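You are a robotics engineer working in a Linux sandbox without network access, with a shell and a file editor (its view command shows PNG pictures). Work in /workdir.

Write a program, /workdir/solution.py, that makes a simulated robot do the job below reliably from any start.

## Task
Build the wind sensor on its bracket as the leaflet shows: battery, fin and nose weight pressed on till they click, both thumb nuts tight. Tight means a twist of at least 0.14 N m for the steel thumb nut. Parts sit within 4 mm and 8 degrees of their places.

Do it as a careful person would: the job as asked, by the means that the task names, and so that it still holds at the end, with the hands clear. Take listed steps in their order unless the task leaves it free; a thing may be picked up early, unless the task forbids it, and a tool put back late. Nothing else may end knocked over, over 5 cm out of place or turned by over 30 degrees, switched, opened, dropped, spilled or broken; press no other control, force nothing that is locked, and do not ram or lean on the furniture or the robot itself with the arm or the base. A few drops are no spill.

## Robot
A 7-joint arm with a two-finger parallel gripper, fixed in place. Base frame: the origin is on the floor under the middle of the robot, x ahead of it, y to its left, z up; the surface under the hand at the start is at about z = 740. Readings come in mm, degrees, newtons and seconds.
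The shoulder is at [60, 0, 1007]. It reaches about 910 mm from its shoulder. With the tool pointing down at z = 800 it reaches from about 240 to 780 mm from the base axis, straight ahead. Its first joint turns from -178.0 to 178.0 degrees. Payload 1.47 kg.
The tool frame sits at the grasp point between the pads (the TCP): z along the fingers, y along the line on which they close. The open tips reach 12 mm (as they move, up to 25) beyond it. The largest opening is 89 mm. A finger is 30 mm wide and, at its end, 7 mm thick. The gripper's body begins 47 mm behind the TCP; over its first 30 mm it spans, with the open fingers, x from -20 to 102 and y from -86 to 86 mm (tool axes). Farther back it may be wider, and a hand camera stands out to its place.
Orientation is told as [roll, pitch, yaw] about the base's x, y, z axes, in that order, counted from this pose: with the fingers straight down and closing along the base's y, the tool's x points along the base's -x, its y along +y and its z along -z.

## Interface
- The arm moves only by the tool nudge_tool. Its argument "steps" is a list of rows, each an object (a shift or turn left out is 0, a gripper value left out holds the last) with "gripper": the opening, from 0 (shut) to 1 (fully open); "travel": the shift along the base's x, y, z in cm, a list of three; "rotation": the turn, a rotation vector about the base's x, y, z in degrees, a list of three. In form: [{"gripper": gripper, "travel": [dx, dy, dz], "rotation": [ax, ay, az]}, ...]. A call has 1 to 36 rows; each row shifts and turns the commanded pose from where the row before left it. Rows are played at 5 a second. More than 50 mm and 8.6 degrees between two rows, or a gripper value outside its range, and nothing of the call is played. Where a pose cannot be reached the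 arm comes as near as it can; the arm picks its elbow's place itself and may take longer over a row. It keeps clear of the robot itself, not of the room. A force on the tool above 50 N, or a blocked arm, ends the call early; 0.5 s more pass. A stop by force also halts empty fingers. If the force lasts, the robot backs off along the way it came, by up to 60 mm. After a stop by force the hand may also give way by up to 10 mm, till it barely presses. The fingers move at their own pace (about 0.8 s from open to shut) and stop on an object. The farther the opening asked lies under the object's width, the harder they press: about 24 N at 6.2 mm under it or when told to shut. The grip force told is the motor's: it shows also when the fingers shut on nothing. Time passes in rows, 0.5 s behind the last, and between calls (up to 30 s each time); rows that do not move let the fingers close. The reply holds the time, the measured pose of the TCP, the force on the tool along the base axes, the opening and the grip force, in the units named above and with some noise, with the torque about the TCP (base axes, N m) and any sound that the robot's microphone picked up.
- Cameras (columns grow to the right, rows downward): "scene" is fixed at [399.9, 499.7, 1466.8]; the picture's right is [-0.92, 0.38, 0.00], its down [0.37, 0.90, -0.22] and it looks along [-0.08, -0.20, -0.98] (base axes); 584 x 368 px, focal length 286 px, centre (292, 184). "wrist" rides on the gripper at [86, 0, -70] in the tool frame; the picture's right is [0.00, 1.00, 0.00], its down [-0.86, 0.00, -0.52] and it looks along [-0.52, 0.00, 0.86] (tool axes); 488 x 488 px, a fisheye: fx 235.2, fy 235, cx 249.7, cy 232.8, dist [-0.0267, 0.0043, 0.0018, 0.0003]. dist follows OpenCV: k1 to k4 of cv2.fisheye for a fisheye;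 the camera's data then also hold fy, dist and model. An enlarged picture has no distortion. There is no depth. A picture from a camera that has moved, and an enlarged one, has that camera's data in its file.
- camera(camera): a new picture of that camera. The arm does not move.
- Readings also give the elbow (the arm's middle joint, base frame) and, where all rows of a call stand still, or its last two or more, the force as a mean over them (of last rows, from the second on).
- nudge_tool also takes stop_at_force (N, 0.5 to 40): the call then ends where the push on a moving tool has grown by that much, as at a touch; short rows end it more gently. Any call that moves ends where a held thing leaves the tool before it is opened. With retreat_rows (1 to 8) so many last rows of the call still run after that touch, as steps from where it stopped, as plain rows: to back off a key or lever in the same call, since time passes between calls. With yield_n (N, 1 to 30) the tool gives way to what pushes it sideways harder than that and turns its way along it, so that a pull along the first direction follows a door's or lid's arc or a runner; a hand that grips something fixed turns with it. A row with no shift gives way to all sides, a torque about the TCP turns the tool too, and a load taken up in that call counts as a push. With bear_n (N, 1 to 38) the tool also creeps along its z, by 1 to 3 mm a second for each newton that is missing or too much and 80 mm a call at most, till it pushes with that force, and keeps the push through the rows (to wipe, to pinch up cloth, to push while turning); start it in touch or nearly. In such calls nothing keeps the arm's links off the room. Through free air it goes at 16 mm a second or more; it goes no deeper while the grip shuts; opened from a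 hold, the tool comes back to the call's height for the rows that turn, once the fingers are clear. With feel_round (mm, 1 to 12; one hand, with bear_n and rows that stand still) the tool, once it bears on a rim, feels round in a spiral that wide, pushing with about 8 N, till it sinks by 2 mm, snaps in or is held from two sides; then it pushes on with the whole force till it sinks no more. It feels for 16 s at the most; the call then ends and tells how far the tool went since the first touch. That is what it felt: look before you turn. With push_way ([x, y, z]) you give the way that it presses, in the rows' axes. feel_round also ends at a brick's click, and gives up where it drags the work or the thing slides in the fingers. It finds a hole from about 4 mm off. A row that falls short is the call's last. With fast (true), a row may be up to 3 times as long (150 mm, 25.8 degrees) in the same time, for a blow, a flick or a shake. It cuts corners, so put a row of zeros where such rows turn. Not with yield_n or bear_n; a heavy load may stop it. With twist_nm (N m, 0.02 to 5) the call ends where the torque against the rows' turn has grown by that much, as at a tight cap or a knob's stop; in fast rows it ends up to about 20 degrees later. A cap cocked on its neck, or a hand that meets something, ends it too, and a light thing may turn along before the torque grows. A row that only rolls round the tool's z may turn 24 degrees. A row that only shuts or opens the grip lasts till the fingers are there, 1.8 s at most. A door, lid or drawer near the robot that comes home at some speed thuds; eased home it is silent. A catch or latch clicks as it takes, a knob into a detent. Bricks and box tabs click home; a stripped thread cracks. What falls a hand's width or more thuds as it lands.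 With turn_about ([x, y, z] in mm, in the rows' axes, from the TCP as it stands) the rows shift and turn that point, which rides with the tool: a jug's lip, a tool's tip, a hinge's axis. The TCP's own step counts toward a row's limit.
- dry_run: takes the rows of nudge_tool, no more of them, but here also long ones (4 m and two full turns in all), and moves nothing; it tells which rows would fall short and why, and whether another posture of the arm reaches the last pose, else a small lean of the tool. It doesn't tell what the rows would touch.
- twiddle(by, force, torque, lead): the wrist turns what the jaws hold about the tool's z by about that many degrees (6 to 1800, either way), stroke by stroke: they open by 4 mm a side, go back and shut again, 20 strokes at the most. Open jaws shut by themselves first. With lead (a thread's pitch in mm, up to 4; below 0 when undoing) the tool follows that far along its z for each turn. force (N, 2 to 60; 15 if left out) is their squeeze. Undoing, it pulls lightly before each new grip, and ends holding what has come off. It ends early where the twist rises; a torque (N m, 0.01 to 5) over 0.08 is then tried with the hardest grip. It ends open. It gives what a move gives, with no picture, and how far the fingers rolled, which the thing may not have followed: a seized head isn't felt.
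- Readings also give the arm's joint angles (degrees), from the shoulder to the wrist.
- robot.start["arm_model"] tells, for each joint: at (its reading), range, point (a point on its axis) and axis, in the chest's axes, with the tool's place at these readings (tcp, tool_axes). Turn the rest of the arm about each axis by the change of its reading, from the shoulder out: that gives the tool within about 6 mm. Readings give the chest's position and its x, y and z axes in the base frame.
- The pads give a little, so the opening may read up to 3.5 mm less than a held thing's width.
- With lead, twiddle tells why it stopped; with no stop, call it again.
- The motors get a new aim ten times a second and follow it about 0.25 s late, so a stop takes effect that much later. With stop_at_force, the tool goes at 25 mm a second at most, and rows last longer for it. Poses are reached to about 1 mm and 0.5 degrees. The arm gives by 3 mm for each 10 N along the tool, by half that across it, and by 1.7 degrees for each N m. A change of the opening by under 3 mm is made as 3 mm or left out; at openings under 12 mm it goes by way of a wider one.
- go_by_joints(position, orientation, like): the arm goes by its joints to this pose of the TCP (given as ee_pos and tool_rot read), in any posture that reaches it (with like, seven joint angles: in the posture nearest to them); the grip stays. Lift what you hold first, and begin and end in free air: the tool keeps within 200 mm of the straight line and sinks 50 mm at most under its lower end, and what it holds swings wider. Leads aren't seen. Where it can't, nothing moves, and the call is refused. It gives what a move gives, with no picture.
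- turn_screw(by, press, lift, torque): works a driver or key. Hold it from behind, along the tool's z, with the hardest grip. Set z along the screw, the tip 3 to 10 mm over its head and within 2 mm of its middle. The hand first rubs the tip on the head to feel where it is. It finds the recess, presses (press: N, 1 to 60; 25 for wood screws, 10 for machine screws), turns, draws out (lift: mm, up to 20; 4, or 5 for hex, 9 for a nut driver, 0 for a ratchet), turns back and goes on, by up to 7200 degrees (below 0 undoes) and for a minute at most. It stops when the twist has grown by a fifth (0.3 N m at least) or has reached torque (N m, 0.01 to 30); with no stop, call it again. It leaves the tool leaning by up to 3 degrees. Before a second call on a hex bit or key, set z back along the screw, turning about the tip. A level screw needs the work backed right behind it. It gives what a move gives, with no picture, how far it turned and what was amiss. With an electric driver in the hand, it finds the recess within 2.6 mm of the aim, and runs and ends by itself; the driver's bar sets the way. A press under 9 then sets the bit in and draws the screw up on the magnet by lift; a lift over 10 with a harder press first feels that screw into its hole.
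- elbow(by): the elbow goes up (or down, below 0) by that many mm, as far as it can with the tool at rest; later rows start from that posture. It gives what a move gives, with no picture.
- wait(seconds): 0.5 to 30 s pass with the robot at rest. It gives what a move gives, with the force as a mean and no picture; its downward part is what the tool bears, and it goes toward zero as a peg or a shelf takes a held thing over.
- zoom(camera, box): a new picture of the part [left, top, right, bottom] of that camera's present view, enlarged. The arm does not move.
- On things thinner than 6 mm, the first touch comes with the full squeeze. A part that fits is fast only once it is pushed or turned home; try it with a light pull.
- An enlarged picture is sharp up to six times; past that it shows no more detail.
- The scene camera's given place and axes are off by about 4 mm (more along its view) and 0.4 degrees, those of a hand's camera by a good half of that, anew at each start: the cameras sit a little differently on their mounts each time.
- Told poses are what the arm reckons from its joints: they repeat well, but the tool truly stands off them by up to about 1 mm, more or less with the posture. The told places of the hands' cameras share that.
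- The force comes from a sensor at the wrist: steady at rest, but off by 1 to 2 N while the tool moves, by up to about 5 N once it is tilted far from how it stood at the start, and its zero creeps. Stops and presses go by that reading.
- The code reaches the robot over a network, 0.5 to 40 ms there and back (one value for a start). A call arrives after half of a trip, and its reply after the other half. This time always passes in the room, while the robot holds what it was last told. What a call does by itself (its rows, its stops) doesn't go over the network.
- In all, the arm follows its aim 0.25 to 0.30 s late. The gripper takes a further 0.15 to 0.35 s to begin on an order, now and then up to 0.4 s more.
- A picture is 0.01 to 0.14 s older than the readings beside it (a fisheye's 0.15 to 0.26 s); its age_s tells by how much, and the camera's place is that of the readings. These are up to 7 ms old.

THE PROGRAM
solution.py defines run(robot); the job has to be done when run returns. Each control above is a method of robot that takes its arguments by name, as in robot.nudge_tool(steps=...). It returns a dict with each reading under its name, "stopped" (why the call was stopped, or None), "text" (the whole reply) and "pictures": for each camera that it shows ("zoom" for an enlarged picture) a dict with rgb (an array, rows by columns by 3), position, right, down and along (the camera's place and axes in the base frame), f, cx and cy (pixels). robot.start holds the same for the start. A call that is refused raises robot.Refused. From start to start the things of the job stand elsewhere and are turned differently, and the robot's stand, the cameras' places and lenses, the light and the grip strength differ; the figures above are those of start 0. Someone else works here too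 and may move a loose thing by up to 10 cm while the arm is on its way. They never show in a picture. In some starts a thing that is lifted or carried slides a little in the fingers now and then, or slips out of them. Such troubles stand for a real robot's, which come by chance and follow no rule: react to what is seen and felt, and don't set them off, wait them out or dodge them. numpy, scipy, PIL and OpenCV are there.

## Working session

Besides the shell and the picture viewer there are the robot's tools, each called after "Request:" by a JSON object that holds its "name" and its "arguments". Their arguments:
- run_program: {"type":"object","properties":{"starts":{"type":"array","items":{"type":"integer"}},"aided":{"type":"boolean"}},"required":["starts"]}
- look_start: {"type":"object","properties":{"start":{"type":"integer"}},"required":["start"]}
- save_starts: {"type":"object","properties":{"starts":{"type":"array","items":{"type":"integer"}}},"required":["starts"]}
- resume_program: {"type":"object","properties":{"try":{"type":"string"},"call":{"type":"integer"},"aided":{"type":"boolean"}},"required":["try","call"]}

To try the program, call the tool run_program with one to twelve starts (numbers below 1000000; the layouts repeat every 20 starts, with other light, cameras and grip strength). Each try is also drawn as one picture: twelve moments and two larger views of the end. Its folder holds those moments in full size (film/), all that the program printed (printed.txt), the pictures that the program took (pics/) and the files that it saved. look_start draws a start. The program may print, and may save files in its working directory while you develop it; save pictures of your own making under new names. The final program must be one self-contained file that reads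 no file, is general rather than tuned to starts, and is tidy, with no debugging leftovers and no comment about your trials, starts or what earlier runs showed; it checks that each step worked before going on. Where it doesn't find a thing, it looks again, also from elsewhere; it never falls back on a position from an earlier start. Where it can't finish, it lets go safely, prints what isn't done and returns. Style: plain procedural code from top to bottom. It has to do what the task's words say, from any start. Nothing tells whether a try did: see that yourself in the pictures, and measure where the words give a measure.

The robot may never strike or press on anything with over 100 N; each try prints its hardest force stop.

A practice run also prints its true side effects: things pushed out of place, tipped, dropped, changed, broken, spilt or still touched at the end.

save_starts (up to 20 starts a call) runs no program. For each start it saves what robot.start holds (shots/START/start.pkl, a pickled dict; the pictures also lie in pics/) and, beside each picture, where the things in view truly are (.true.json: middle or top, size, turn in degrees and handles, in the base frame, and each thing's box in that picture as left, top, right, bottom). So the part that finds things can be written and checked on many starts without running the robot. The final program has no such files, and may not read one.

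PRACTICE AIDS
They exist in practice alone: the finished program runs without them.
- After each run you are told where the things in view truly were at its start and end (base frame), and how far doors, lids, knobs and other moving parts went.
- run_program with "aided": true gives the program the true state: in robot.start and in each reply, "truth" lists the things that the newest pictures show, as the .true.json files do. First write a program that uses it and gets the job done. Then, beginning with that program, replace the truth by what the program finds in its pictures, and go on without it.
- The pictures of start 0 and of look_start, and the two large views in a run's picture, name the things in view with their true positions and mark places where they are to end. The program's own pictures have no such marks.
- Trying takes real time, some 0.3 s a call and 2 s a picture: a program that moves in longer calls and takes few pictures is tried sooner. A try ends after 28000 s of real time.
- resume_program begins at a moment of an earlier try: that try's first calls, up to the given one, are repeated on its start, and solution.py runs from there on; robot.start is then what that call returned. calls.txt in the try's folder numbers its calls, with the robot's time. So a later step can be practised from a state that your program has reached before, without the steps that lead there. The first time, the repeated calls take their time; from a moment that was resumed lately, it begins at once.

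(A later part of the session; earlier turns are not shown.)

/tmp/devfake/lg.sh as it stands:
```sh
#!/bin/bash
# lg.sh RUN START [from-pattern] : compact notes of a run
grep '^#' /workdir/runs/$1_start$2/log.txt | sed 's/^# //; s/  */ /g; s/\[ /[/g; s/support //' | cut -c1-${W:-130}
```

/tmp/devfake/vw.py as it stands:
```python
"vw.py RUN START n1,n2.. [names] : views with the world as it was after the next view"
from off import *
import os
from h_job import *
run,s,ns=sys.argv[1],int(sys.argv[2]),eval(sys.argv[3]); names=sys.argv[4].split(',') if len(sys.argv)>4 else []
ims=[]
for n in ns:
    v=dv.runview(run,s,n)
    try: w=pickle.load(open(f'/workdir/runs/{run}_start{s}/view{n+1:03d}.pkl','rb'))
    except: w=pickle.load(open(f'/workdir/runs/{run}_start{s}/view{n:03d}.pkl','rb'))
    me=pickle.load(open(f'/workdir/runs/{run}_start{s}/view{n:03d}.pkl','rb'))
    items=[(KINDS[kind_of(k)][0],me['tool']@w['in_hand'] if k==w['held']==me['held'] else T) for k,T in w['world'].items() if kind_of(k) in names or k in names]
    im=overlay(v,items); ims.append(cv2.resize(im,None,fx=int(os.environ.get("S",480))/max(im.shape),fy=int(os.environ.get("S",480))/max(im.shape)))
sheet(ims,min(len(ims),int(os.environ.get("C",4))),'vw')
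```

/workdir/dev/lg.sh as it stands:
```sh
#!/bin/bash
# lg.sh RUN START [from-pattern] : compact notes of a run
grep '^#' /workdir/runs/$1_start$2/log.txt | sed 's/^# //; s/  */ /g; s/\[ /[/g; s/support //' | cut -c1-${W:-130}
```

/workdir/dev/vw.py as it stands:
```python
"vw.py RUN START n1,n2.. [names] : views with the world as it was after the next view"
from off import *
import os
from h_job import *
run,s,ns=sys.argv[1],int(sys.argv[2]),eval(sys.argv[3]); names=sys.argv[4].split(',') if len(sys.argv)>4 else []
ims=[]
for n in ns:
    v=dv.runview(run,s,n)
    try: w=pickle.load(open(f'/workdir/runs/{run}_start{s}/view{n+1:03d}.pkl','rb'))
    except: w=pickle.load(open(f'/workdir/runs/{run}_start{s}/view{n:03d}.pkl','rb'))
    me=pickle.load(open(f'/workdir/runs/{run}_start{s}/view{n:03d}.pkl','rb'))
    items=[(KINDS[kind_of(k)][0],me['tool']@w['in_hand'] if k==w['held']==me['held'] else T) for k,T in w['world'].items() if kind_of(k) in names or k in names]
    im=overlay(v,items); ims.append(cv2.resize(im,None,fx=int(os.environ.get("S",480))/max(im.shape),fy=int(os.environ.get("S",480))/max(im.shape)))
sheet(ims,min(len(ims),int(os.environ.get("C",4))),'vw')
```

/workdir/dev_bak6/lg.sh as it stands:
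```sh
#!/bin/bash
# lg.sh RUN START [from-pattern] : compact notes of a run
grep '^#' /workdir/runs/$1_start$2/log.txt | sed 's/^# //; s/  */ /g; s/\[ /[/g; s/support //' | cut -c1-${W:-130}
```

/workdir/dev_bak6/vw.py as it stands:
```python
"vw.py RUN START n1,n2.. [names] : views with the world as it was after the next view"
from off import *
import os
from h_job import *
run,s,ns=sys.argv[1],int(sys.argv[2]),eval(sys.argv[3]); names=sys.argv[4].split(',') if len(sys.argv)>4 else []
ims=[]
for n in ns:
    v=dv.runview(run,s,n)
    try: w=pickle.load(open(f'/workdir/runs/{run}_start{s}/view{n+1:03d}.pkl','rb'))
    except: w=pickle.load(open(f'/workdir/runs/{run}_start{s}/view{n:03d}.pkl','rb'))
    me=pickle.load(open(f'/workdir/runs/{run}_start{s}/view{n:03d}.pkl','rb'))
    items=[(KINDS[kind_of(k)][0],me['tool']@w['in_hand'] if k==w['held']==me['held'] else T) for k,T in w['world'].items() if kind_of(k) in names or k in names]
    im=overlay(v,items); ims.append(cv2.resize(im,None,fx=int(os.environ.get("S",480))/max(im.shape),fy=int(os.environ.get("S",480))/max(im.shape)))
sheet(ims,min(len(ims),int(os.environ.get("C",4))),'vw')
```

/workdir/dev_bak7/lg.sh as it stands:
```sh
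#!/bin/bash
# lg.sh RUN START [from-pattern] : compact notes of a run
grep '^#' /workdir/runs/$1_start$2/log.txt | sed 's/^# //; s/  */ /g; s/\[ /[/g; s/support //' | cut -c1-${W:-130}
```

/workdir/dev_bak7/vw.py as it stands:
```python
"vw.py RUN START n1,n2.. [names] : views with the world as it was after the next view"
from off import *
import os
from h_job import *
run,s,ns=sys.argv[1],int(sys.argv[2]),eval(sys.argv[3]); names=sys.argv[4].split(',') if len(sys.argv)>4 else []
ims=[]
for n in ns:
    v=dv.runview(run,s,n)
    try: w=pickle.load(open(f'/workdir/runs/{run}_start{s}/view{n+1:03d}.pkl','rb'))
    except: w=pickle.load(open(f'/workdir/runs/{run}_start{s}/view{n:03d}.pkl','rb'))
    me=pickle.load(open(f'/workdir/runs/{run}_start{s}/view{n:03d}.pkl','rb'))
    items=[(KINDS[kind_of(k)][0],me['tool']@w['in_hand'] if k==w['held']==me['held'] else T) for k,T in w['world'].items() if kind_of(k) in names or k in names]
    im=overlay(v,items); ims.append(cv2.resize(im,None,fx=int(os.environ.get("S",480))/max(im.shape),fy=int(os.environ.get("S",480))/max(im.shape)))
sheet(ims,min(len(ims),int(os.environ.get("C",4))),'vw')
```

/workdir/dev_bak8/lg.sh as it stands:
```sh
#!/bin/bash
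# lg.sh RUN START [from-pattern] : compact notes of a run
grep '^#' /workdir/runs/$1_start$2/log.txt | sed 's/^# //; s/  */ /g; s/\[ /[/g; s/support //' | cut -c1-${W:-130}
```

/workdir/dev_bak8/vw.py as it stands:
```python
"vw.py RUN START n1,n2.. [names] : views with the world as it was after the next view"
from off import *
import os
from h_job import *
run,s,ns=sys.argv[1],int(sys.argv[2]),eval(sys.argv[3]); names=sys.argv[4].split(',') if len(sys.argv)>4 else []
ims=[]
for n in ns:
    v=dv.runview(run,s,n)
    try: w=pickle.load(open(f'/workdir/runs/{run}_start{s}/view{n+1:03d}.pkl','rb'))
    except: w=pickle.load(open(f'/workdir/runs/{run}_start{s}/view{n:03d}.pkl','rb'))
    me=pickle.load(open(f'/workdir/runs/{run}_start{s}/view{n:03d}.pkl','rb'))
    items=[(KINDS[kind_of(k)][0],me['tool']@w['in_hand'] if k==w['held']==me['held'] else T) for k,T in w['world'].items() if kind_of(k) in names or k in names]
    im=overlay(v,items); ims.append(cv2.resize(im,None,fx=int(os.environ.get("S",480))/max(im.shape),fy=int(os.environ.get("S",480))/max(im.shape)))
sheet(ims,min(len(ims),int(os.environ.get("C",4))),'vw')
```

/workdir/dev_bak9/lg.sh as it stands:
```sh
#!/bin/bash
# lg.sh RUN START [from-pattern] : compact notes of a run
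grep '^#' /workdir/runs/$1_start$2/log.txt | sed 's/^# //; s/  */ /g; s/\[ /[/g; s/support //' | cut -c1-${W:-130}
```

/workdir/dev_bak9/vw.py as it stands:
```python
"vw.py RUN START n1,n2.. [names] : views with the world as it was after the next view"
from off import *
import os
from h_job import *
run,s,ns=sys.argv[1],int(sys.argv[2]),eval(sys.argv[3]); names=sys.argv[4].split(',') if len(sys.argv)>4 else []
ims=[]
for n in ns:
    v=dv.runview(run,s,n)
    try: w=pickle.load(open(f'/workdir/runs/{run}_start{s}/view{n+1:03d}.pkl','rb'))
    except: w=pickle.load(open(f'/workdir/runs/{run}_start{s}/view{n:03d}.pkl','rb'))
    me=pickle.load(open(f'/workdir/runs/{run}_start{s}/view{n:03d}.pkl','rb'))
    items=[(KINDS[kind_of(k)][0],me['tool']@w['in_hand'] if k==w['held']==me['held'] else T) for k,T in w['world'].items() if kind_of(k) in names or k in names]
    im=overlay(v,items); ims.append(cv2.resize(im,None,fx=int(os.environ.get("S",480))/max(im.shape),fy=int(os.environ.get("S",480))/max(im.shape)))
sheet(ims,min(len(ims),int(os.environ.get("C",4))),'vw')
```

```bash
cd /workdir/dev; W=150 ./lg.sh 053 212 | awk '/checkpoint 11/{f=1} f' | head -22; W=150 ./lg.sh 053 209 | awk '/checkpoint 4/{f=1} f' | head -60
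```

```text
checkpoint 11 473
plan fin 4.80523011310246 3.6 0 [0. 0. 0.]
measure fin 128 [-0.33 -0.15 0.78 0. 0. -0.72] 0.99 190
measure fin 129 [0.03 0.28 -0.02 -0.29 0.02 -0.15] 0.68 122
measure fin 130 [0.03 0.3 -0.02 0.07 -0.01 -0.44] 0.75 138
measure vane 132 [-0.97 0.31 -0.28 -0.27 1.21 0.04] 0.85 65
measure vane 134 [-0.49 -0.07 -0.34 -0.31 1.36 -7.05] 0.90 479
measure fin 135 [0.02 0.41 -0.03 0.33 0.04 -0.18] 0.76 196
measure fin 136 [0.02 0.09 -0.03 0.1 0.04 0.07] 0.77 185
felt [3.83 2.88 33.36 1.25 -1.09 -0.22] [-0.3 -1.2 -7.3]
felt [4.88 2.55 33.63 1.15 -1.39 -0.05] [-0.5 -0.8 -6.7]
felt [3.57 2.76 32.9 1.23 -1.09 0.28] [-0.2 -1.3 -7. ]
felt [4.79 2.06 32.59 1.35 -1.29 -0.09] [-0.1 -1.1 -7. ]
felt [5. 2.02 33.1 1.16 -1.29 -0.15] [-0.2 -0.5 -7.3]
felt [7.12 0.88 32.87 1.06 -1.59 0.02] [-0.1 -0.7 -6.8]
felt [4.27 2.02 32.31 1.34 -0.99 0.01] [-0.3 -1.1 -6.7]
felt [9.33 0.81 32.5 1.36 -1.89 -0.18] [-0.3 -0.9 -7.1]
felt [2.78 -0.23 32.41 0.37 -0.6 -0.01] [0. -2.5 -7.9]
felt [9.48 0.01 32.13 0.41 -1.8 -0.51] [-0.1 -1.1 -7. ]
felt [2.92 -0.08 30.46 0.36 -0.8 0.29] [0.2 -2. -6.8]
measure fin 137 [0. -0.01 0.01 -0.04 -0.01 -0.09] 0.75 183
measure vane 139 [0.2 -0.17 -0.17 -0.24 1.61 1.45] 0.88 77
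checkpoint 4 290
plan cup 1 1.706782901389534 0.0 90 [0. 0. 0.]
swing hub 90 hub 0.031288521481209315
measure hub 94 [-0.14 0.12 0.16 0.03 0.05 -0.02] 0.91 474
measure hub 95 [-0.52 -0.06 -0.06 -0.09 -0.07 -0.01] 0.89 468
measure cup 1 96 [-1.02 -1.7 -1.34 -0.36 -0.01 -0.37] 0.98 378
measure cup 1 97 [-0.88 -0.1 0.01 -0.88 0.5 0.3 ] 0.97 363
measure cup 1 98 [0.04 -0.27 -0.11 -0.16 -0.1 0.05] 0.97 363
measure hub 99 [0.64 -0.34 -0.85 0.13 0.46 -0. ] 1.00 21
measure cup 1 100 [-0. 0.03 -0.06 -0. -0.04 -0.03] 0.91 362
felt [-0.19 0.17 7.72 0.09 0.08 -0.08] [1. 0.1 0.5]
borne [-0.23 0.27 3.03 0.09 -0.02 -0.08] [0.7 0.2 -0.1]
borne [-0.78 0.19 -1.06 0.19 0.28 -0.08] [0.4 0. 2.2]
measure hub 101 [0.05 0.43 0.9 -0.1 -0.32 -0.16] 0.93 516
measure cup 1 102 [0.69 0.13 -0.81 0.12 3.27 0.01] 0.96 276
sits cup 1 [0.69 0.13 -0.81] 3.2754013026348243
checkpoint 5 333
TROUBLE there is no way to take the cup 2
measure vane 103 [0.56 -0.34 0.29 0. 0. 0. ] 0.73 732
identify cup 106 [451.64 369.31 752. ] 0.30 0.29 0.29 0.32 0.26 0.21 0.29 0.30 0.28 0.28 0.30 0.24 0.29 0.24 0.33 0.33 0.35
identify cup 110 [279.24 333.97 752. ] 0.19 0.15 0.21 0.28 0.18 0.08 0.20 0.25 0.21 0.19 0.20 0.22 0.24 0.20 0.29 0.45 0.43
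identify cup 114 [456.04 363.08 752. ] 0.21 0.29 0.28 0.28 0.29 0.31 0.30 0.31 0.27 0.32 0.30 0.30 0.31 0.24 0.35 0.31 0.39
identify cup 119 [433.79 420.25 752. ] 0.33 0.31 0.44 0.43 0.32 0.34 0.29 0.32 0.29 0.31 0.23 0.34 0.46 0.28 0.46 0.93 0.41
identified 0.93 1076 [455.11 369.14 747.17] [0.29 -0.96 -0. ]
plan cup 3 2.7276161751832326 1.0 0 [0. 0. 0.]
measure cup 3 122 [0.16 -1.66 -0.04 -0.5 0.12 1.88] 0.96 326
measure cup 3 123 [0.13 1.59 0.11 0.22 -0.17 -1.26] 0.91 324
measure cup 3 124 [0.16 0.13 0.17 0.05 0.12 -0.06] 0.92 324
measure hub 125 [0.52 0.31 -0.17 -0.43 -0.18 -0.09] 0.80 406
measure cup 3 126 [0.03 0.14 -0.18 -0. -0.2 -0.13] 0.92 324
felt [-0.08 -0.07 -1.28 0. 0.16 0.09] [0.1 0.2 0.5]
measure hub 127 [-0.3 -0.2 0.15 0.29 0.13 -0.15] 0.88 563
measure cup 3 128 [0.23 -0.42 -1.47 -0.93 1.77 0.6 ] 0.91 188
sits cup 3 [0.23 -0.42 -1.47] 1.996423637173953
checkpoint 6 421
aside cup 2 9.089706655663674 6.5 [0. 0. 0.] [244.19 350.16 748.61] 89.99999999999999
measure cup 2 129 [-0.38 0.12 0.02 0.25 0.25 0.12] 0.95 326
measure cup 2 130 [-0.23 -0.43 0.14 -1.07 0.12 0.27] 0.95 207
measure cup 2 131 [-0.19 -0.19 0.06 0.17 -0.09 0.22] 0.95 207
measure cup 2 132 [-0.27 0.69 -0.66 0.15 -0.3 -0.88] 0.91 321
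plan cup 2 1.9156722694098314 0.0 120 [0. 0. 0.]
swing hub 120 cup 3 4.425226317052823
measure hub 133 [-0.23 0.17 0.09 0.02 -0.13 -0.02] 0.92 472
measure hub 134 [0.08 0.5 -0.11 -0.34 0.2 -1.91] 0.90 428
measure cup 2 135 [0.68 0.17 -0.09 -0.16 0.36 -0.24] 0.99 379
measure cup 2 136 [-0.55 -0.1 -0.15 -0.4 0.12 0.28] 0.96 365
measure cup 2 137 [0.02 -0.17 -0.14 -0.16 -0.1 0.05] 0.95 365
measure hub 138 [-0.43 -0.35 -0.64 -0.02 0.38 0.02] 0.80 157
measure cup 2 139 [0.09 -0.05 0.03 -0.04 -0.01 -0.05] 0.95 364
felt [-0.44 0.27 -1. 0.19 -0.01 0.18] [2.3 0.2 1.5]
measure hub 140 [0.19 -0.01 0.44 0.35 -0.62 0.51] 0.86 640
measure cup 2 141 [0.91 0. -1.09 -1.12 3.29 0.44] 0.98 276
sits cup 2 [0.91 0. -1.09] 3.480937464805574
checkpoint 7 486
measure hub 142 [0.06 -0.11 -0.09 0.07 -0.02 0.04] 0.89 665
swing hub 32.507215623633016 cup 1 3.916390016666823
measure hub 143 [0.54 -0.28 0.09 -0.33 -0.02 -0.49] 0.88 499
measure hub 144 [0.02 0.69 0.34 0.13 -0.15 -0.53] 0.89 475
plan vane 1.4873186376157264 0.0 0 [-25.98 -15. 0. ]
measure vane 145 [-0.14 0.31 -0.27 0. 0. 0.04] 0.80 390
```

View /workdir/runs/053_start216/film.png

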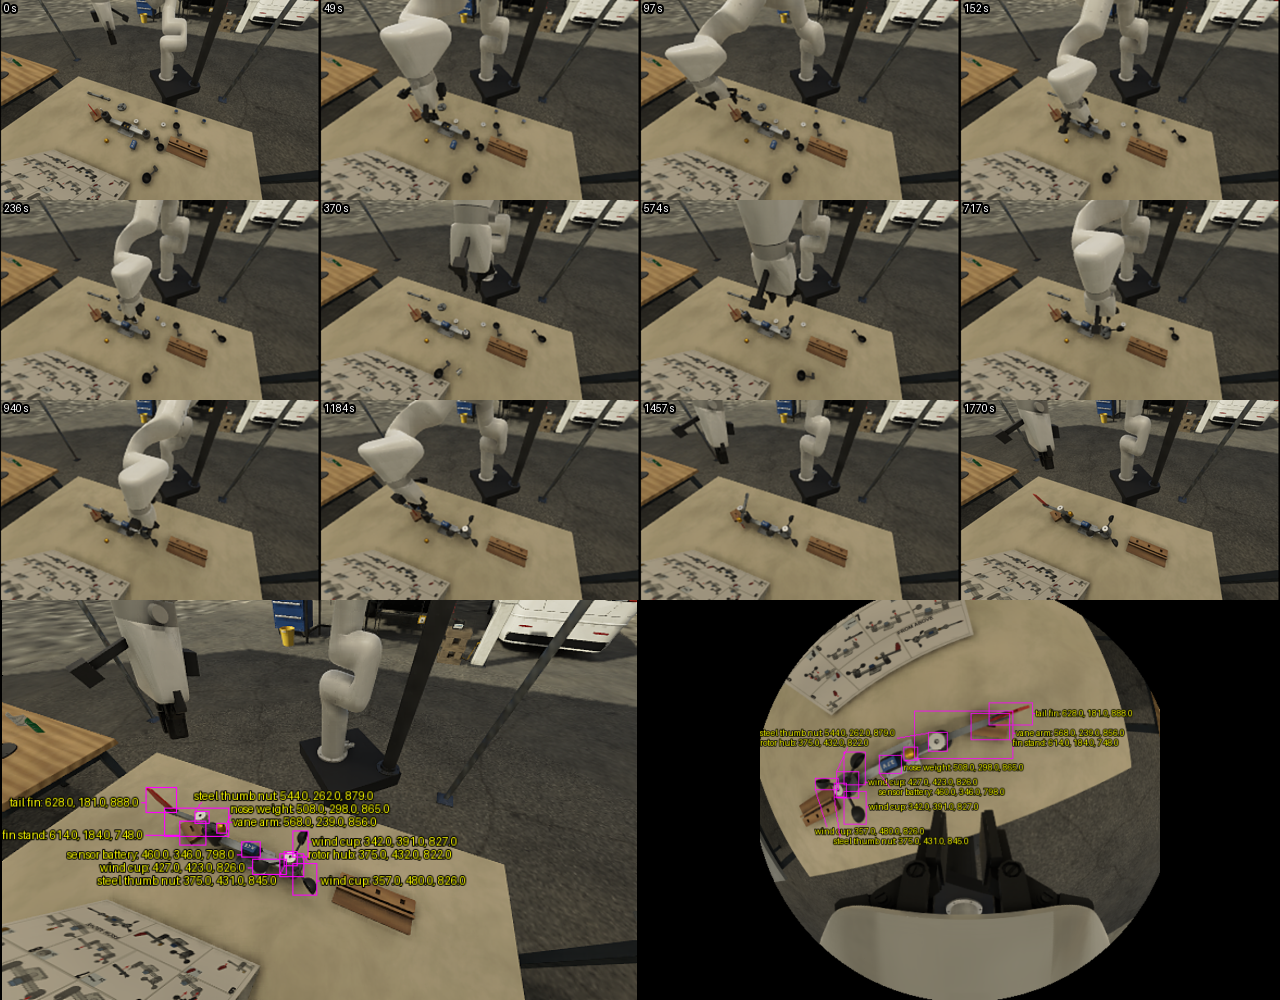

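```bash
cd /workdir/dev; cat raw.sh; ./raw.sh 053 212 485 525 | cut -c1-230
```

```text
#!/bin/bash
# raw.sh RUN START FROM TO : calls in short form
awk -v a=$3 -v b=$4 '$1 ~ /^[0-9]+$/ {n=$1} n>=a && n<=b' /workdir/runs/$1_start$2/log.txt | grep -vE '^[0-9]+ (wait|zoom)' | sed -E "s/nudge_tool //; s/real [0-9]+ //; s/'steps': //; s/'//g; s/  */ /g; s/\[ /[/g; s/support //; s/, /,/g; s/push_way: \[0,0,-1\]//; s/\{\}//; s/like: \[[^]]*\]//; s/ t [0-9.]+ / /" | cut -c1-${W:-230}
485 {(3,[-0.12,0.06,50.66],[0.08,0.06,0.2])} [565.4,-592.8,872.5] [0.0,18.0,127.7] [-0.6,-0.5,1.1] [0.12,-0.06,0.05] 4.0 25.8 [-48.8,60.3,-1.1,46.2,-0.1,55.6,3.1]  
486 go_by_joints {position: [618.14,-466.61,970.08],orientation: [-0.33,14.95,89.0],} [618.6,-466.9,970.3] [-0.3,15.0,88.8] [-0.7,-0.3,0.5] [0.08,-0.12,0.05] 4.0 26.0 [-35.3,53.9,-2.2,39.1,-10.5,78.2,56.1]  
487 {(2,[-0.7,-0.06,-36.94],[0.03,0.01,-0.03])} [617.5,-466.4,933.6] [-0.3,15.0,88.9] [-0.2,-0.7,0.3] [0.02,-0.05,0.02] 4.0 25.5 [-35.2,51.2,-2.4,49.7,-10.8,70.3,57.4]  
# measure fin 130 [0.03 0.3 -0.02 0.07 -0.01 -0.44] 0.75 138
# measure vane 132 [-0.97 0.31 -0.28 -0.27 1.21 0.04] 0.85 65
492 go_by_joints {position: [584.09,-436.21,953.87],orientation: [3.55,14.6,154.35],} [584.0,-436.4,953.9] [3.5,14.5,154.5] [-0.6,-0.9,0.9] [0.16,-0.08,0.05] 4.0 25.0 [-40.0,31.7,0.2,80.2,0.1,53.2,-14.0]  
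# measure vane 134 [-0.49 -0.07 -0.34 -0.31 1.36 -7.05] 0.90 479
496 go_by_joints {position: [603.66,-465.24,932.88],orientation: [-0.29,14.95,82.41],} [604.2,-464.4,934.6] [-0.1,14.7,82.6] [-0.2,0.7,3.2] [0.29,-0.09,0.04] 4.0 25.7 [-36.1,49.5,-0.9,52.1,-12.7,71.5,64.1]  
# measure fin 135 [0.02 0.41 -0.03 0.33 0.04 -0.18] 0.76 196
499 {(2,[-0.82,0.52,-9.03],[0.04,0.34,0.17])} [604.7,-464.5,933.3] [-0.6,15.0,82.4] [-0.5,1.1,11.3] [0.29,-0.11,0.05] 4.0 25.4 [-36.1,48.7,-1.0,53.8,-12.8,70.1,64.4]  
# measure fin 136 [0.02 0.09 -0.03 0.1 0.04 0.07] 0.77 185
502 {(1,[-1.73,-0.02,-11.32],[0.03,0.35,-0.03])} [604.0,-466.7,930.8] [-0.9,15.7,82.3] [1.2,-1.7,19.1] [0.21,-0.18,0.02] 4.0 26.0 [-35.9,48.3,-1.4,55.1,-13.1,68.6,64.8]  
503 {(26,[-0.95,2.89,-25.3],[0.57,0.64,0.03]),stop_at_force: 3} [604.2,-468.3,932.1] [-1.1,16.1,82.0] [-0.5,-0.4,3.7] [0.12,-0.08,0.03] 4.0 25.6 [-35.8,48.0,-1.7,55.5,-13.2,68.1,65.0] {stopped: stopped in row 6: the force on the t
# felt [3.83 2.88 33.36 1.25 -1.09 -0.22] [-0.3 -1.2 -7.3]
504 {(2,[0.07,0.48,-9.34],[0.0,0.0,-0.0])} [605.3,-468.2,930.7] [-1.6,16.2,81.9] [-1.0,0.0,11.4] [0.25,-0.12,0.05] 4.0 25.8 [-35.7,47.9,-1.8,56.2,-13.1,67.2,65.2]  
505 {(1,[-2.21,4.73,-8.65],[1.29,1.16,0.28])} [603.6,-467.9,930.1] [-1.4,16.4,82.2] [0.8,-4.9,17.9] [-0.07,-0.22,0.02] 4.0 25.6 [-35.7,47.4,-1.9,57.1,-13.3,66.8,65.1]  
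506 {(26,[-0.43,5.04,-24.59],[1.29,1.06,0.0]),stop_at_force: 3} [604.0,-468.0,932.4] [-1.0,16.4,82.2] [-0.7,0.0,4.3] [0.21,-0.07,0.05] 4.0 25.9 [-35.4,47.9,-2.2,55.9,-13.2,67.9,65.0] {stopped: stopped in row 6: the force on the to
# felt [4.88 2.55 33.63 1.15 -1.39 -0.05] [-0.5 -0.8 -6.7]
507 {(2,[0.07,0.5,-9.62],[0.0,0.0,-0.0])} [605.0,-467.9,930.8] [-1.5,16.5,82.0] [-0.7,0.5,11.9] [0.28,-0.09,0.04] 4.0 25.8 [-35.4,47.7,-2.2,56.6,-13.1,66.9,65.2]  
508 {(1,[-2.24,2.25,-8.87],[1.58,1.02,0.12])} [604.5,-468.5,929.8] [-0.9,16.0,82.6] [0.9,-2.6,19.4] [0.09,-0.19,0.02] 4.0 25.3 [-35.6,48.5,-2.1,55.2,-12.8,68.1,64.3]  
509 {(25,[-1.56,3.55,-24.38],[0.82,0.65,-0.19]),stop_at_force: 3} [604.0,-469.1,931.6] [-1.1,16.1,82.5] [-0.4,-0.5,4.0] [0.14,-0.08,0.04] 4.0 25.0 [-35.5,48.1,-2.3,55.5,-12.7,67.9,64.4] {stopped: stopped in row 5: the force on the
# felt [3.57 2.76 32.9 1.23 -1.09 0.28] [-0.2 -1.3 -7. ]
510 {(2,[0.07,0.46,-8.89],[0.0,0.0,0.0])} [605.4,-469.3,930.1] [-1.5,16.2,82.3] [-0.8,0.2,11.0] [0.23,-0.06,0.05] 4.0 25.6 [-35.5,48.0,-2.3,56.1,-12.6,67.0,64.5]  
511 {(1,[-1.26,4.54,-8.12],[1.26,1.08,-0.21])} [604.5,-469.1,929.7] [-1.1,16.3,82.2] [0.5,-4.4,17.7] [-0.01,-0.18,0.03] 4.0 25.6 [-35.3,48.3,-2.6,55.7,-12.7,67.6,64.7]  
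512 {(25,[-0.31,4.97,-24.25],[1.13,0.81,0.07]),stop_at_force: 3} [604.4,-469.1,931.3] [-1.2,16.3,82.1] [-0.3,-0.3,4.0] [0.24,-0.09,0.05] 4.0 25.7 [-35.3,48.2,-2.7,55.5,-12.5,67.8,64.7] {stopped: stopped in row 4: the force on the 
# felt [4.79 2.06 32.59 1.35 -1.29 -0.09] [-0.1 -1.1 -7. ]
513 {(2,[0.07,0.45,-8.58],[0.0,0.0,0.0])} [605.4,-469.0,930.0] [-1.6,16.4,82.0] [-0.7,0.3,10.7] [0.29,-0.11,0.05] 4.0 25.6 [-35.2,47.9,-2.8,56.4,-12.5,66.8,64.9]  
514 {(1,[-3.66,4.62,-8.01],[1.47,1.14,0.16])} [602.7,-468.7,929.8] [-1.2,16.4,82.2] [1.1,-5.0,16.4] [-0.05,-0.3,0.04] 4.0 25.5 [-35.2,47.5,-2.9,57.0,-12.6,66.9,64.7]  
515 {(25,[-0.85,4.92,-24.35],[1.25,0.89,0.05]),stop_at_force: 3} [602.1,-469.0,931.8] [-1.0,16.3,82.1] [-0.4,0.3,3.7] [0.17,-0.08,0.05] 4.0 25.2 [-35.1,47.5,-3.1,56.6,-12.4,67.4,64.6] {stopped: stopped in row 3: the force on the t
# felt [5. 2.02 33.1 1.16 -1.29 -0.15] [-0.2 -0.5 -7.3]
516 {(2,[0.07,0.47,-9.09],[0.0,0.0,-0.0])} [603.6,-468.9,930.5] [-1.6,16.5,82.0] [-0.8,0.3,11.1] [0.32,-0.12,0.05] 4.0 25.4 [-35.1,47.4,-3.1,57.3,-12.3,66.4,64.8]  
517 {(1,[-0.31,6.61,-8.4],[1.54,1.14,0.19])} [602.8,-468.7,929.6] [-0.8,16.4,82.5] [0.5,-6.5,17.0] [-0.22,-0.19,0.03] 4.0 25.8 [-34.9,48.0,-3.3,56.2,-12.4,67.5,64.3]  
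518 {(26,[0.49,6.92,-24.09],[1.16,0.57,-0.1]),stop_at_force: 3} [602.3,-468.6,931.6] [-0.9,16.6,82.3] [-0.3,0.1,4.2] [0.17,-0.09,0.05] 4.0 25.6 [-34.8,47.4,-3.5,56.9,-12.4,67.2,64.5] {stopped: stopped in row 4: the force on the to
# felt [7.12 0.88 32.87 1.06 -1.59 0.02] [-0.1 -0.7 -6.8]
519 {(2,[0.07,0.46,-8.86],[0.0,0.0,-0.0])} [604.1,-468.6,930.4] [-1.4,16.8,82.2] [-0.4,0.1,10.9] [0.28,-0.1,0.05] 4.0 25.7 [-34.7,47.2,-3.5,57.6,-12.3,66.2,64.8]  
520 {(1,[-1.45,1.76,-8.54],[1.79,0.92,0.03])} [602.9,-470.0,929.2] [-1.0,15.8,82.4] [-0.1,-3.4,19.1] [0.07,-0.17,0.04] 4.0 25.6 [-35.2,48.4,-3.3,55.4,-11.6,67.9,63.8]  
521 {(25,[-0.23,3.83,-23.85],[0.68,0.73,-0.06]),stop_at_force: 3} [602.9,-470.9,930.9] [-1.2,16.0,82.2] [-0.5,-0.3,4.3] [0.14,-0.1,0.05] 4.0 25.5 [-35.1,48.2,-3.5,55.6,-11.5,67.7,63.9] {stopped: stopped in row 6: the force on the 
# felt [4.27 2.02 32.31 1.34 -0.99 0.01] [-0.3 -1.1 -6.7]
522 {(2,[0.06,0.43,-8.3],[0.0,0.0,0.0])} [604.4,-470.7,929.6] [-1.6,16.1,82.1] [-0.9,0.0,10.6] [0.27,-0.14,0.06] 4.0 25.3 [-35.1,48.0,-3.5,56.2,-11.5,66.8,64.1]  
523 {(1,[-0.91,9.71,-7.43],[1.17,1.18,0.06])} [602.5,-469.2,929.2] [-1.1,16.9,82.2] [-0.1,-8.8,16.2] [-0.4,-0.18,0.03] 4.0 26.0 [-34.4,47.4,-4.1,57.5,-12.2,66.3,64.7]  
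524 {(26,[0.95,8.64,-23.69],[1.69,0.79,0.07]),stop_at_force: 3} [601.9,-469.2,931.2] [-1.2,16.9,82.0] [-0.5,-0.1,3.9] [0.17,-0.11,0.05] 4.0 25.6 [-34.4,47.1,-4.3,57.7,-12.0,66.4,64.7] {stopped: stopped in row 6: the force on the t
# felt [9.33 0.81 32.5 1.36 -1.89 -0.18] [-0.3 -0.9 -7.1]
525 {(2,[0.06,0.44,-8.49],[0.0,0.0,0.0])} [603.5,-469.1,929.6] [-1.6,17.1,81.9] [-0.7,-0.2,11.3] [0.29,-0.1,0.05] 4.0 25.3 [-34.3,47.0,-4.3,58.2,-12.0,65.6,65.0]  
```

```bash
cd /workdir/dev; S=400 C=4 python3 vw.py 053 216 '[194,195,196,197,198,199,200,208]' 'fin,vane'
```

```text
(no output)
```

View /workdir/pics/vw.png

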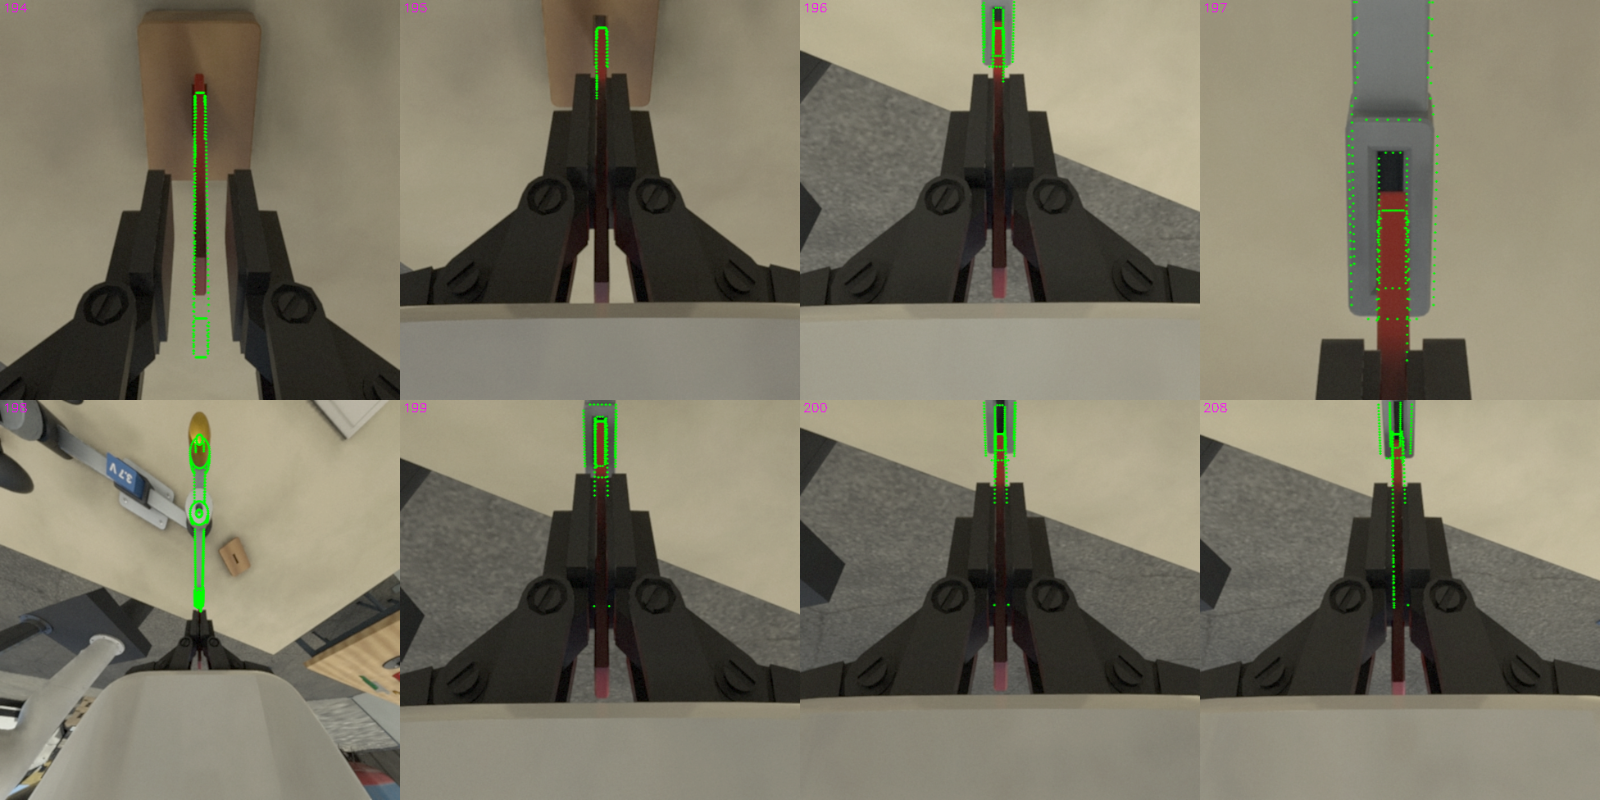

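```bash
cd /workdir/dev; cat vw.py; cat dbg.py | head -80; cat t35.py
```

```text
"vw.py RUN START n1,n2.. [names] : views with the world as it was after the next view"
from off import *
import os
from h_job import *
run,s,ns=sys.argv[1],int(sys.argv[2]),eval(sys.argv[3]); names=sys.argv[4].split(',') if len(sys.argv)>4 else []
ims=[]
for n in ns:
    v=dv.runview(run,s,n)
    try: w=pickle.load(open(f'/workdir/runs/{run}_start{s}/view{n+1:03d}.pkl','rb'))
    except: w=pickle.load(open(f'/workdir/runs/{run}_start{s}/view{n:03d}.pkl','rb'))
    me=pickle.load(open(f'/workdir/runs/{run}_start{s}/view{n:03d}.pkl','rb'))
    items=[(KINDS[kind_of(k)][0],me['tool']@w['in_hand'] if k==w['held']==me['held'] else T) for k,T in w['world'].items() if kind_of(k) in names or k in names]
    im=overlay(v,items); ims.append(cv2.resize(im,None,fx=int(os.environ.get("S",480))/max(im.shape),fy=int(os.environ.get("S",480))/max(im.shape)))
sheet(ims,min(len(ims),int(os.environ.get("C",4))),'vw')
import pickle, time, os
VIEWS=[]; CALLS=[0]
def keep_view(view,reply,cam='zoom'):
    p=dict(reply["pictures"][cam]); p['rgb']=cv2.imencode('.png',np.asarray(p['rgb'],np.uint8))[1]; VIEWS.append(dict(pic=p,tool=arm.pose.copy(),opening=arm.opening,joints=arm.joints.copy(),mount=arm.mount.copy(),held=arm.held,in_hand=arm.in_hand,truth=reply.get('truth'),world={k:v.pose.copy() for k,v in world.items()}))
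    view.n=len(VIEWS)-1
    pickle.dump(VIEWS[-1],open('view%03d.pkl'%view.n,'wb')); VIEWS[-1]=None
np.set_printoptions(suppress=True,precision=2,linewidth=170)
class Logged:
    def __init__(s,r): s.r=r; s.start=r.start; s.Refused=r.Refused; s.f=open('log.txt','w'); s.t0=time.time()
    def __getattr__(s,k):
        def call(**a):
            try: rep=getattr(s.r,k)(**a); CALLS[0]+=1
            except s.Refused as e: print('# REFUSED',k,e,{x:np.round(y,1).tolist() for x,y in a.items() if x!="steps"},file=s.f,flush=True); raise
            short={x:((len(y),np.round(np.sum([r.get('travel',[0,0,0]) for r in y],0)*10,2).tolist(),np.round(np.sum([r.get('rotation',[0,0,0]) for r in y],0),2).tolist()) if x=='steps' else np.round(y,2).tolist() if not isinstance(y,str) else y) for x,y in a.items()}
            extra={x:y for x,y in rep.items() if x not in ('pictures','truth','text','time_s','ee_pos','tool_rot','wrist_force','moment','width','grasp_force','joint angles','elbow','chest position','chest axes') and y is not None and x[:6] not in('joints','stoppe') and 'times' not in x}; extra.update({'stopped':rep['stopped'][:70]} if rep.get('stopped') else {})
            words=[l for l in rep['text'].split('\n') if l.split(':')[0] not in rep and k!='zoom']
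            print(CALLS[0],k,short,'t',rep.get('time_s'),'real %d'%(time.time()-s.t0),*([len(VIEWS)] if k=='zoom' else [rep.get(x) for x in ('ee_pos','tool_rot','wrist_force','moment','width','grasp_force','joint angles')]),extra,' | '.join(words),file=s.f,flush=True)
            return rep
        return call
def say(*a):
    print('#',*a,file=arm.robot.f,flush=True)
def checkpoint(tag):
    a={k:v for k,v in vars(arm).items() if k not in('robot','reply')}
    w={n:{k:v for k,v in vars(i).items() if k!='model'} for n,i in world.items()}
    pickle.dump((a,w,CALLS[0],(table.spots,lost,table.tone,table.gain),[{k:v for k,v in vars(x).items()} for x in STEPS]),open(f'state_{tag}.pkl','wb')); say('checkpoint',tag,CALLS[0])
def restore(robot,run,tag):
    import glob
    a,w,CALLS[0],top,steps=pickle.load(open(glob.glob(f'/workdir/runs/{run.rstrip("/")}{"" if run[-1]=="/" else "*"}/state_{tag}.pkl')[0],'rb'))
    vars(arm).update(a); world.clear(); table.spots=np.unique(np.round(np.array(top[0])/20)*20,axis=0) if isinstance(top[0],list) else top[0]; table.tone=top[2]; table.gain=top[3] if len(top)>3 else 1; lost.update(top[1])
    for n,i in w.items(): world[n]=SimpleNamespace(model=LEAFLET if n=='leaflet' else KINDS[kind_of(n)][0],**i)
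    for x,y in zip(STEPS,steps): vars(x).update({k:v for k,v in y.items() if k not in('kind','base','seat','entry','rests_at','focus')})
    if robot: arm.robot=Logged(robot); note(robot.start); arm.aim=a['aim']
def from_truth(t):
    c,y=np.array(t['centre']),t['yaw']; foot=[c[0],c[1],t['foot_top_z'][0]]; n=t['name']
    if n=='wind cup': return 'cup',CUP,upright(c,y)@turn(y=-10.5)@turn(x=-90)@shift(-33,-5.5,-7)
    if n=='vane arm': return 'vane',VANE,upright(foot,y)@shift(-36)
    if n=='tail fin': return 'fin',FIN,upright(foot,y)@shift(-6,0,12)
    k,m={'bearing':('bearing',BEARING),'rotor hub':('hub',HUB),'nose weight':('nose',NOSE),'sensor battery':('battery',BATTERY),'steel thumb nut':('nut',NUT),'cup stand':('cup stand',CUP_STAND),'fin stand':('fin stand',FIN_STAND),'leaflet':('leaflet',LEAFLET)}[n]
    return k,m,upright(foot,y)
def seed0(robot):
    learn_arm(robot); arm.robot=Logged(robot); arm.mount=nudged(np.eye(4),[1.71,-0.52,1.24,0.07,-0.05,-0.31])
    world['bracket']=SimpleNamespace(model=BRACKET,pose=upright((530.5,347.7,740),-44.8)); world['leaflet']=SimpleNamespace(model=LEAFLET,pose=upright((709,602,740),-40))
    world['fin stand']=SimpleNamespace(model=FIN_STAND,pose=upright((772,163,740),-53))
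    for t in robot.start['truth']:
        k,m,T=from_truth(t)
        if k in('cup','bearing','nut'): k+=' %d'%(1+sum(n[:-2]==k for n in world))
        world[k]=SimpleNamespace(model=m,pose=T)
def told(name):
    t=[t for t in arm.robot.camera(camera='scene')['truth'] if name in t['name']]
    for x in t: say('truth',x['name'],apply(inverse(world['bracket'].pose),x['centre']),'yaw',wrap(x['yaw']-yaw_of(world['bracket'].pose)),'tilt',x['tilt'],x['foot_top_z'])
from st import *
from t5 import setw
def load(run,s,tag,n):
    state(run,s,tag); base={k:i.base for k,i in world.items()}; v=setw(run,s,n)
    for k,i in world.items(): i.base=base.get(k)
    arm.held=arm.width=None
    return v
def show(name):
    t=time.time(); a=plan_aside(name); print('aside',a and (a.cost,a.place[:3,3],lean_of(a.place)),'%.0fs'%(time.time()-t))
    t=time.time(); p=best_drag(name); print('drag',p and (p[0][:3,3],lean_of(p[0]),p[1]),'%.0fs'%(time.time()-t))
if __name__=='__main__':
    load('045',101,'2',114); print(world['bearing 2'].pose, apply(inverse(world['bracket'].pose),middle_of('bearing 2'))); show('bearing 2')
    import re
    for l in open('/workdir/runs/045_start105/log.txt'):
        m=re.match(r'# identify fin (\d+) \[(.*?)\]',l)
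        if m: last=m
        if l.startswith('# identified') and 'last' in dir():
            n=int(last[1]); spot=np.array(last[2].split(),float)
            load('045',105,'11',n); vs=[setw('045',105,n+i) for i in range(3)]; load('045',105,'11',n); del world['fin']
            T=identify('fin',spot,vs); world['fin']=SimpleNamespace(model=FIN,pose=T,base=None); print(T[:3,3],from_edge(middle_of('fin')))
            t=time.time(); p=plan_step(STEPS[-1]); print('step',p and (p.cost,p.by),'%.0fs'%(time.time()-t))
            if not p: show('fin')
```

```bash
cd /workdir/dev; cat e_hand.py
```

```text
from d_arm import *
# ---------------------------------------------------------------- measuring things

STANDING = (2, 2, 0.7, 0, 0, 4)
LOOSE = (3, 3, 3, 4, 4, 4)
HELD = (1.5, 1.5, 1.5, 4, 4, 4)
EDGE_ON = (0.3, 0.5, 0.5, 0.5, 0.5, 0.5)
SEEN, CLEARLY_SEEN = 0.6, 0.88


def kind_of(name):
    return name.rstrip(" 123")


def riders_of(base):
    """The parts that turn with the hub or the vane."""
    return [name for name, item in world.items() if item.base == base != "bracket"]


def others_than(*names):
    return [(item.model.solids, item.pose) for name, item in world.items() if name not in names]


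def in_sight(points, T, *names):
    """The share of these points, on the named things, that nothing hides from the camera of a tool at T."""
    arm.lens.pose = T @ CAMERA
    near = [(solids, pose) for solids, pose in others_than(arm.held, *names) if norm(pose[:3, 3] - points[0]) < 330]
    return seen(arm.lens, points, near).mean()


def body_of(name):
    """Some points all over a thing."""
    item = world[name]
    return apply(item.pose, item.model.skin[::1 + len(item.model.skin) // 30])


def put(name, pose):
    """Notes where a thing is now, with what rides on it."""
    for rider in riders_of(name):
        world[rider].pose = pose @ inverse(world[name].pose) @ world[rider].pose
    world[name].pose = pose


def carry_along():
    if arm.held:
        put(arm.held, arm.pose @ arm.in_hand)


def picture_of(name, margin=6.0):
    come_to_rest()
    carry_along()
    item = world[name]
    return snap(apply(item.pose, item.model.skin), margin)


def pivoted(T, frame, axis, angles):
    """The poses that T takes when it is turned by these angles about an axis of a frame."""
    return [frame @ turn(**{axis: angle}) @ inverse(frame) @ T for angle in angles]


def turning(frame, axis, angles):
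    return pivoted(np.eye(4), frame, axis, angles)


def rest_of(model, T):
    """Of the ways in which a thing can rest, the number of the one nearest to a pose."""
    return int(np.argmax([rest[2, :3] @ T[2, :3] for rest in model.rests]))


def has_fallen(name):
    return rest_of(world[name].model, world[name].pose) > 0


def level_frame(model, rest):
    """The frame in the middle of a model that is level when it rests like this."""
    return shift(*model.skin.mean(0)) @ turn(*-rotvec(rest))


def measure(name, views, spread, turnings=([np.eye(4)],), reach=8.0, enough=CLEARLY_SEEN, ways=np.eye(3)[:2],
            fewest=0, **options):
    """Fits a thing to views; tells whether it was seen.

    While the fit is poor, it searches through one turning after the other: a list of moves to try on
    the thing, in its own axes.
    """
    item, firm = world[name], [rider for rider in riders_of(name) if rider != "fin"]
    others = others_than(name, *firm)
    riders = [(world[rider].model, inverse(item.pose) @ world[rider].pose) for rider in firm]
    model = SimpleNamespace(**{**vars(item.model), "riders": riders})
    best = fit(model, item.pose, views, spread, 3.0, others, **options)
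    for moves in turnings:
        if best.support < enough:
            guesses = [start @ move for start in (best.pose, item.pose) for move in moves]
            found = search(model, guesses, views, spread, reach, others, ways, **options)
            best = found if (found.support - best.support) * found.count > 6 else best
    say('measure', name, views[0].n, offset(item.pose, best.pose), 'support %.2f' % best.support, best.count)  # DBG
    was_seen = best.support > SEEN and best.count >= fewest
    if was_seen:
        put(name, best.pose)
    return was_seen


def label_side(T, view):
    """Which end of a battery at T has the lettering: 1 for its top, -1 for its bottom, 0 if the view doesn't tell."""
    for side, z in ((1, 32), (-1, 0)):
        points = apply(T, np.mgrid[-13:13:27j, -4:4:9j, z:z + 1].reshape(3, -1).T)
        if side * T[:3, 2] @ unit(view.pose[:3, 3] - points[0]) > 0.25 and seen(view, points).mean() > 0.9:
            blue, white = np.percentile(sample(view.rgb, project(view, points))[:, 0] + 8, (30, 92))
            return side if white > 1.45 * blue else -side
    return 0


def as_it_lies(model, T, views):
    """Corrects a loose part's pose: a battery's lettering tells its way up, and a fallen part lies flat."""
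    if model is BATTERY and sum(label_side(T, view) for view in views) < 0:
        T = T @ shift(z=32) @ HEAD
    rest = rest_of(model, T)
    level = level_frame(model, model.rests[rest])
    frame, height = T @ level, TABLE + (model.rests[rest] @ level)[2, 3]
    if rest and model is not CUP and lean_of(frame) < 8 and frame[2, 3] < height + 1.5:
        return upright((*frame[:2, 3], height), yaw_of(frame)) @ inverse(level)
    return T


def stand_under(name):
    """The fin's stand while the fin is in it; else None."""
    return world.get(f"{name} stand") if lean_of(world[name].pose) < 0.01 else None


def measure_on_table(name, views):
    """Measures a loose part, which may have been turned a little, or turned end for end; tells whether it was seen.

    The fin is too thin to show how it is turned, so its stand is measured with it.
    """
    item, stand = world[name], stand_under(name)
    level = level_frame(item.model, item.model.rests[rest_of(item.model, item.pose)])
    spread = STANDING if lean_of(item.pose @ level) < 0.01 and item.model is not CUP else LOOSE
    turnings = [turning(level, "z", range(-12, 13, 3)), [turn(z=180)], turning(level, "z", range(0, 360, 6))]
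    if stand:
        stand.pose, stand.base = item.pose @ inverse(FIN.rests[0]), name
    was_seen = measure(name, views, spread, turnings, about=level)
    if stand:
        stand.base = None
    item.pose = as_it_lies(item.model, item.pose, views)
    return was_seen


def find_in_hand():
    """Finds how the held part sits between the fingers now; tells whether it was seen."""
    item, views = world[arm.held], [picture_of(arm.held)]
    pads = inverse(item.pose) @ arm.pose @ shift(z=tip_of(arm.opening) - 5)
    turnings = [turning(pads, "y", range(-30, 31, 3))]
    if item.model is CUP:
        turnings += [turning(shift(*BOWL.centre), axis, range(-24, 25, 3)) for axis in "yxzy"]
    if item.model is VANE:
        turnings += [turning(np.eye(4), "z", np.arange(-21, 22, 1.5)), turning(pads, "y", np.arange(-21, 22, 1.5))]
        views.append(snap(apply(item.pose, BOSS)))
    spread, enough = (EDGE_ON, SEEN) if item.model is FIN and arm.width < 10 else (HELD, CLEARLY_SEEN)
    squeezed = views[0].tool if item.model is CUP else None
    was_seen = arm.opening > arm.width / 2 and measure(arm.held, views, spread, turnings, 8, enough,
                                                       arm.pose[:3, [0, 2]].T, about=pads, squeezed=squeezed)
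    arm.in_hand = inverse(arm.pose) @ item.pose
    return was_seen


def measure_in_hand():
    if not find_in_hand():
        raise Trouble(f"the {arm.held} isn't seen in the hand")


def measure_base(base, focus=None, any_way=False):
    """Measures the bracket, or the hub or the vane with what rides on it, from where the hand is."""
    item, middle = world[base], shift(z=14)
    views = [] if focus is None else [snap(apply(item.pose, focus), 6)]
    if base == "bracket":
        return measure(base, views, (2, 2, 0.5, 0, 0, 0), reach=4, enough=0.75)
    fine, length = (1, 128) if base == "vane" else (3, 28)
    turnings = [[turn(z=yaw) @ nod for yaw in range(-span, span + 1, fine) for nod in turning(middle, "y", nods)]
                for span, nods in [(3, range(-6, 7, 2)), (30, (-3, 0, 3))] + any_way * [(180, [0])]]
    whole = snap(item.pose[:3, 3], length + 14) if any_way else picture_of(base, 14)
    from_above = unit(whole.pose[:3, 3] - item.pose[:3, 3])[2] > 0.4
    spread = (0.8, 0.8, 0.6, 1, 1.5, 3 if from_above else 0.3)
    return measure(base, [whole] + views, spread, turnings if from_above else [], 1.25, 0.75,
                   fewest=100 * (base == "vane"), about=middle, axle=apply(world["bracket"].pose, AXLES[base]))


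# ---------------------------------------------------------------- taking and leaving

def set_grip(opening):
    return play([arm.aim], opening)


def feel_to(T, force, step=2.0):
    """Goes straight toward T until it pushes with this force; gives the distance that is left."""
    play(between(arm.aim, T, step, 2), stop_at_force=force)
    return norm(arm.pose[:3, 3] - T[:3, 3])


def bear_along(poses, force, **options):
    """Moves through the poses, pushing down with a force."""
    return play(poses, bear_n=float(np.clip(force + arm.idle_force[2], 1, 38)), push_way=[0, 0, -1], **options)


def bear_down(force, rows=8, at=None, **options):
    """Pushes down on the spot. The arm gives sideways under the force, so the tool may be brought back to a pose."""
    return bear_along([arm.aim if at is None else at] * rows, force, **options)


def hover(name, grip):
    set_grip(grip.opening)
    travel(world[name].pose @ grip.tool @ shift(z=-40))


def take_hold(name, grip):
    """From just over a thing, goes down to it and shuts the fingers on it."""
    goal = world[name].pose @ grip.tool
    go_straight(goal @ shift(z=-28))
    if feel_to(goal, 6, 4) > 3:
        go_straight(goal @ shift(z=-40), 10)
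        raise Trouble(f"the fingers met something on the way to the {name}")
    if arm.reply["stopped"]:
        go_straight(shift(z=1) @ arm.aim)
    arm.width = grip.width
    set_grip(0)
    if not max(2, grip.width - 5) < arm.opening < grip.width + 3 + 0.5 * abs(grip.askew):
        let_go()
        raise Trouble(f"the fingers missed the {name}")


def start_carrying(name, grip):
    arm.held, arm.in_hand = name, inverse(arm.pose) @ world[name].pose @ grip.tool @ inverse(grip.shut)


def let_go():
    carry_along()
    set_grip(max(arm.width, arm.opening) + 10)
    arm.held = arm.width = None
    feel_to(arm.aim @ shift(z=-40), 15, 8)
```

```bash
cd /workdir/dev; S=400 C=4 python3 vw.py 053 212 '[128,129,130,131,132,133,134,135,136,137,139,140]' 'fin,vane'; W=150 ./lg.sh 053 212 | awk '/checkpoint 11/{f=1} f' | sed -n 21,42p
```

```text
measure fin 137 [0. -0.01 0.01 -0.04 -0.01 -0.09] 0.75 183
measure vane 139 [0.2 -0.17 -0.17 -0.24 1.61 1.45] 0.88 77
measure vane 141 [0.15 0.02 0.36 0.2 -0.74 2.67] 0.86 469
measure fin 142 [0. -0.15 -0. -0.24 0.02 -0.09] 0.76 200
measure fin 143 [-0. -0.02 0.01 -0.08 0. -0.01] 0.76 192
felt [-0.46 -0.12 0.79 -0.18 -0.1 -0.14] [0. -0.1 0. ]
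measure vane 145 [-0.72 -0.06 -0.22 -0.53 1.46 8.58] 0.92 470
measure fin 146 [5.84 0.11 -0.3 2.69 0.98 0.29] 0.63 209
sits fin [5.84 0.11 -0.3 ] 2.858296151168746
TROUBLE the fin doesn't seem to sit right
measure vane 148 [0.1 0.19 -0.07 0.68 0.26 -0.15] 0.84 348
measure vane 151 [-0.08 -0.16 -0.36 0.05 0.08 0.39] 0.91 360
review fin 149 [1.76 -2.83 17.76 -10.37 -11.06 0.03] 0.3374626
identify fin 154 [587.9 -499.84 752. ] 0.84 0.84 0.84 0.20 0.22 0.83 0.21 0.20 0.27 0.23 0.84 0.22 0.84 0.22 0.84 0.23 0.26 0.76 0.44
identified 0.84 868 [593.91 -474.92 742.32] [-0.07 1. 0.01]
drag fin [592.14 -506.82 772.81] 152.0 [-103.92 60. 0. ]
TROUBLE the fin had to be dragged, and has to be found anew
pick_out fin stand 158 1 0.89 0.99 126 22 [564.75 -590.1 740.34] [0. 0. 1.]
identify fin 159 [496.5 -448.14 752. ] 0.70 0.70 0.69 0.44 0.69 0.43 0.41 0.69 0.34 0.70 0.32 0.38 0.68 0.37 0.70 0.23 0.22 0.70 0.36
identified 0.70 889 [500.49 -423.12 742.46] [0.09 1. -0.04]
plan fin 18.138966809432965 15.35 90 [0. 0. 0.]
swing vane 90 vane 0.46002233370828693
```

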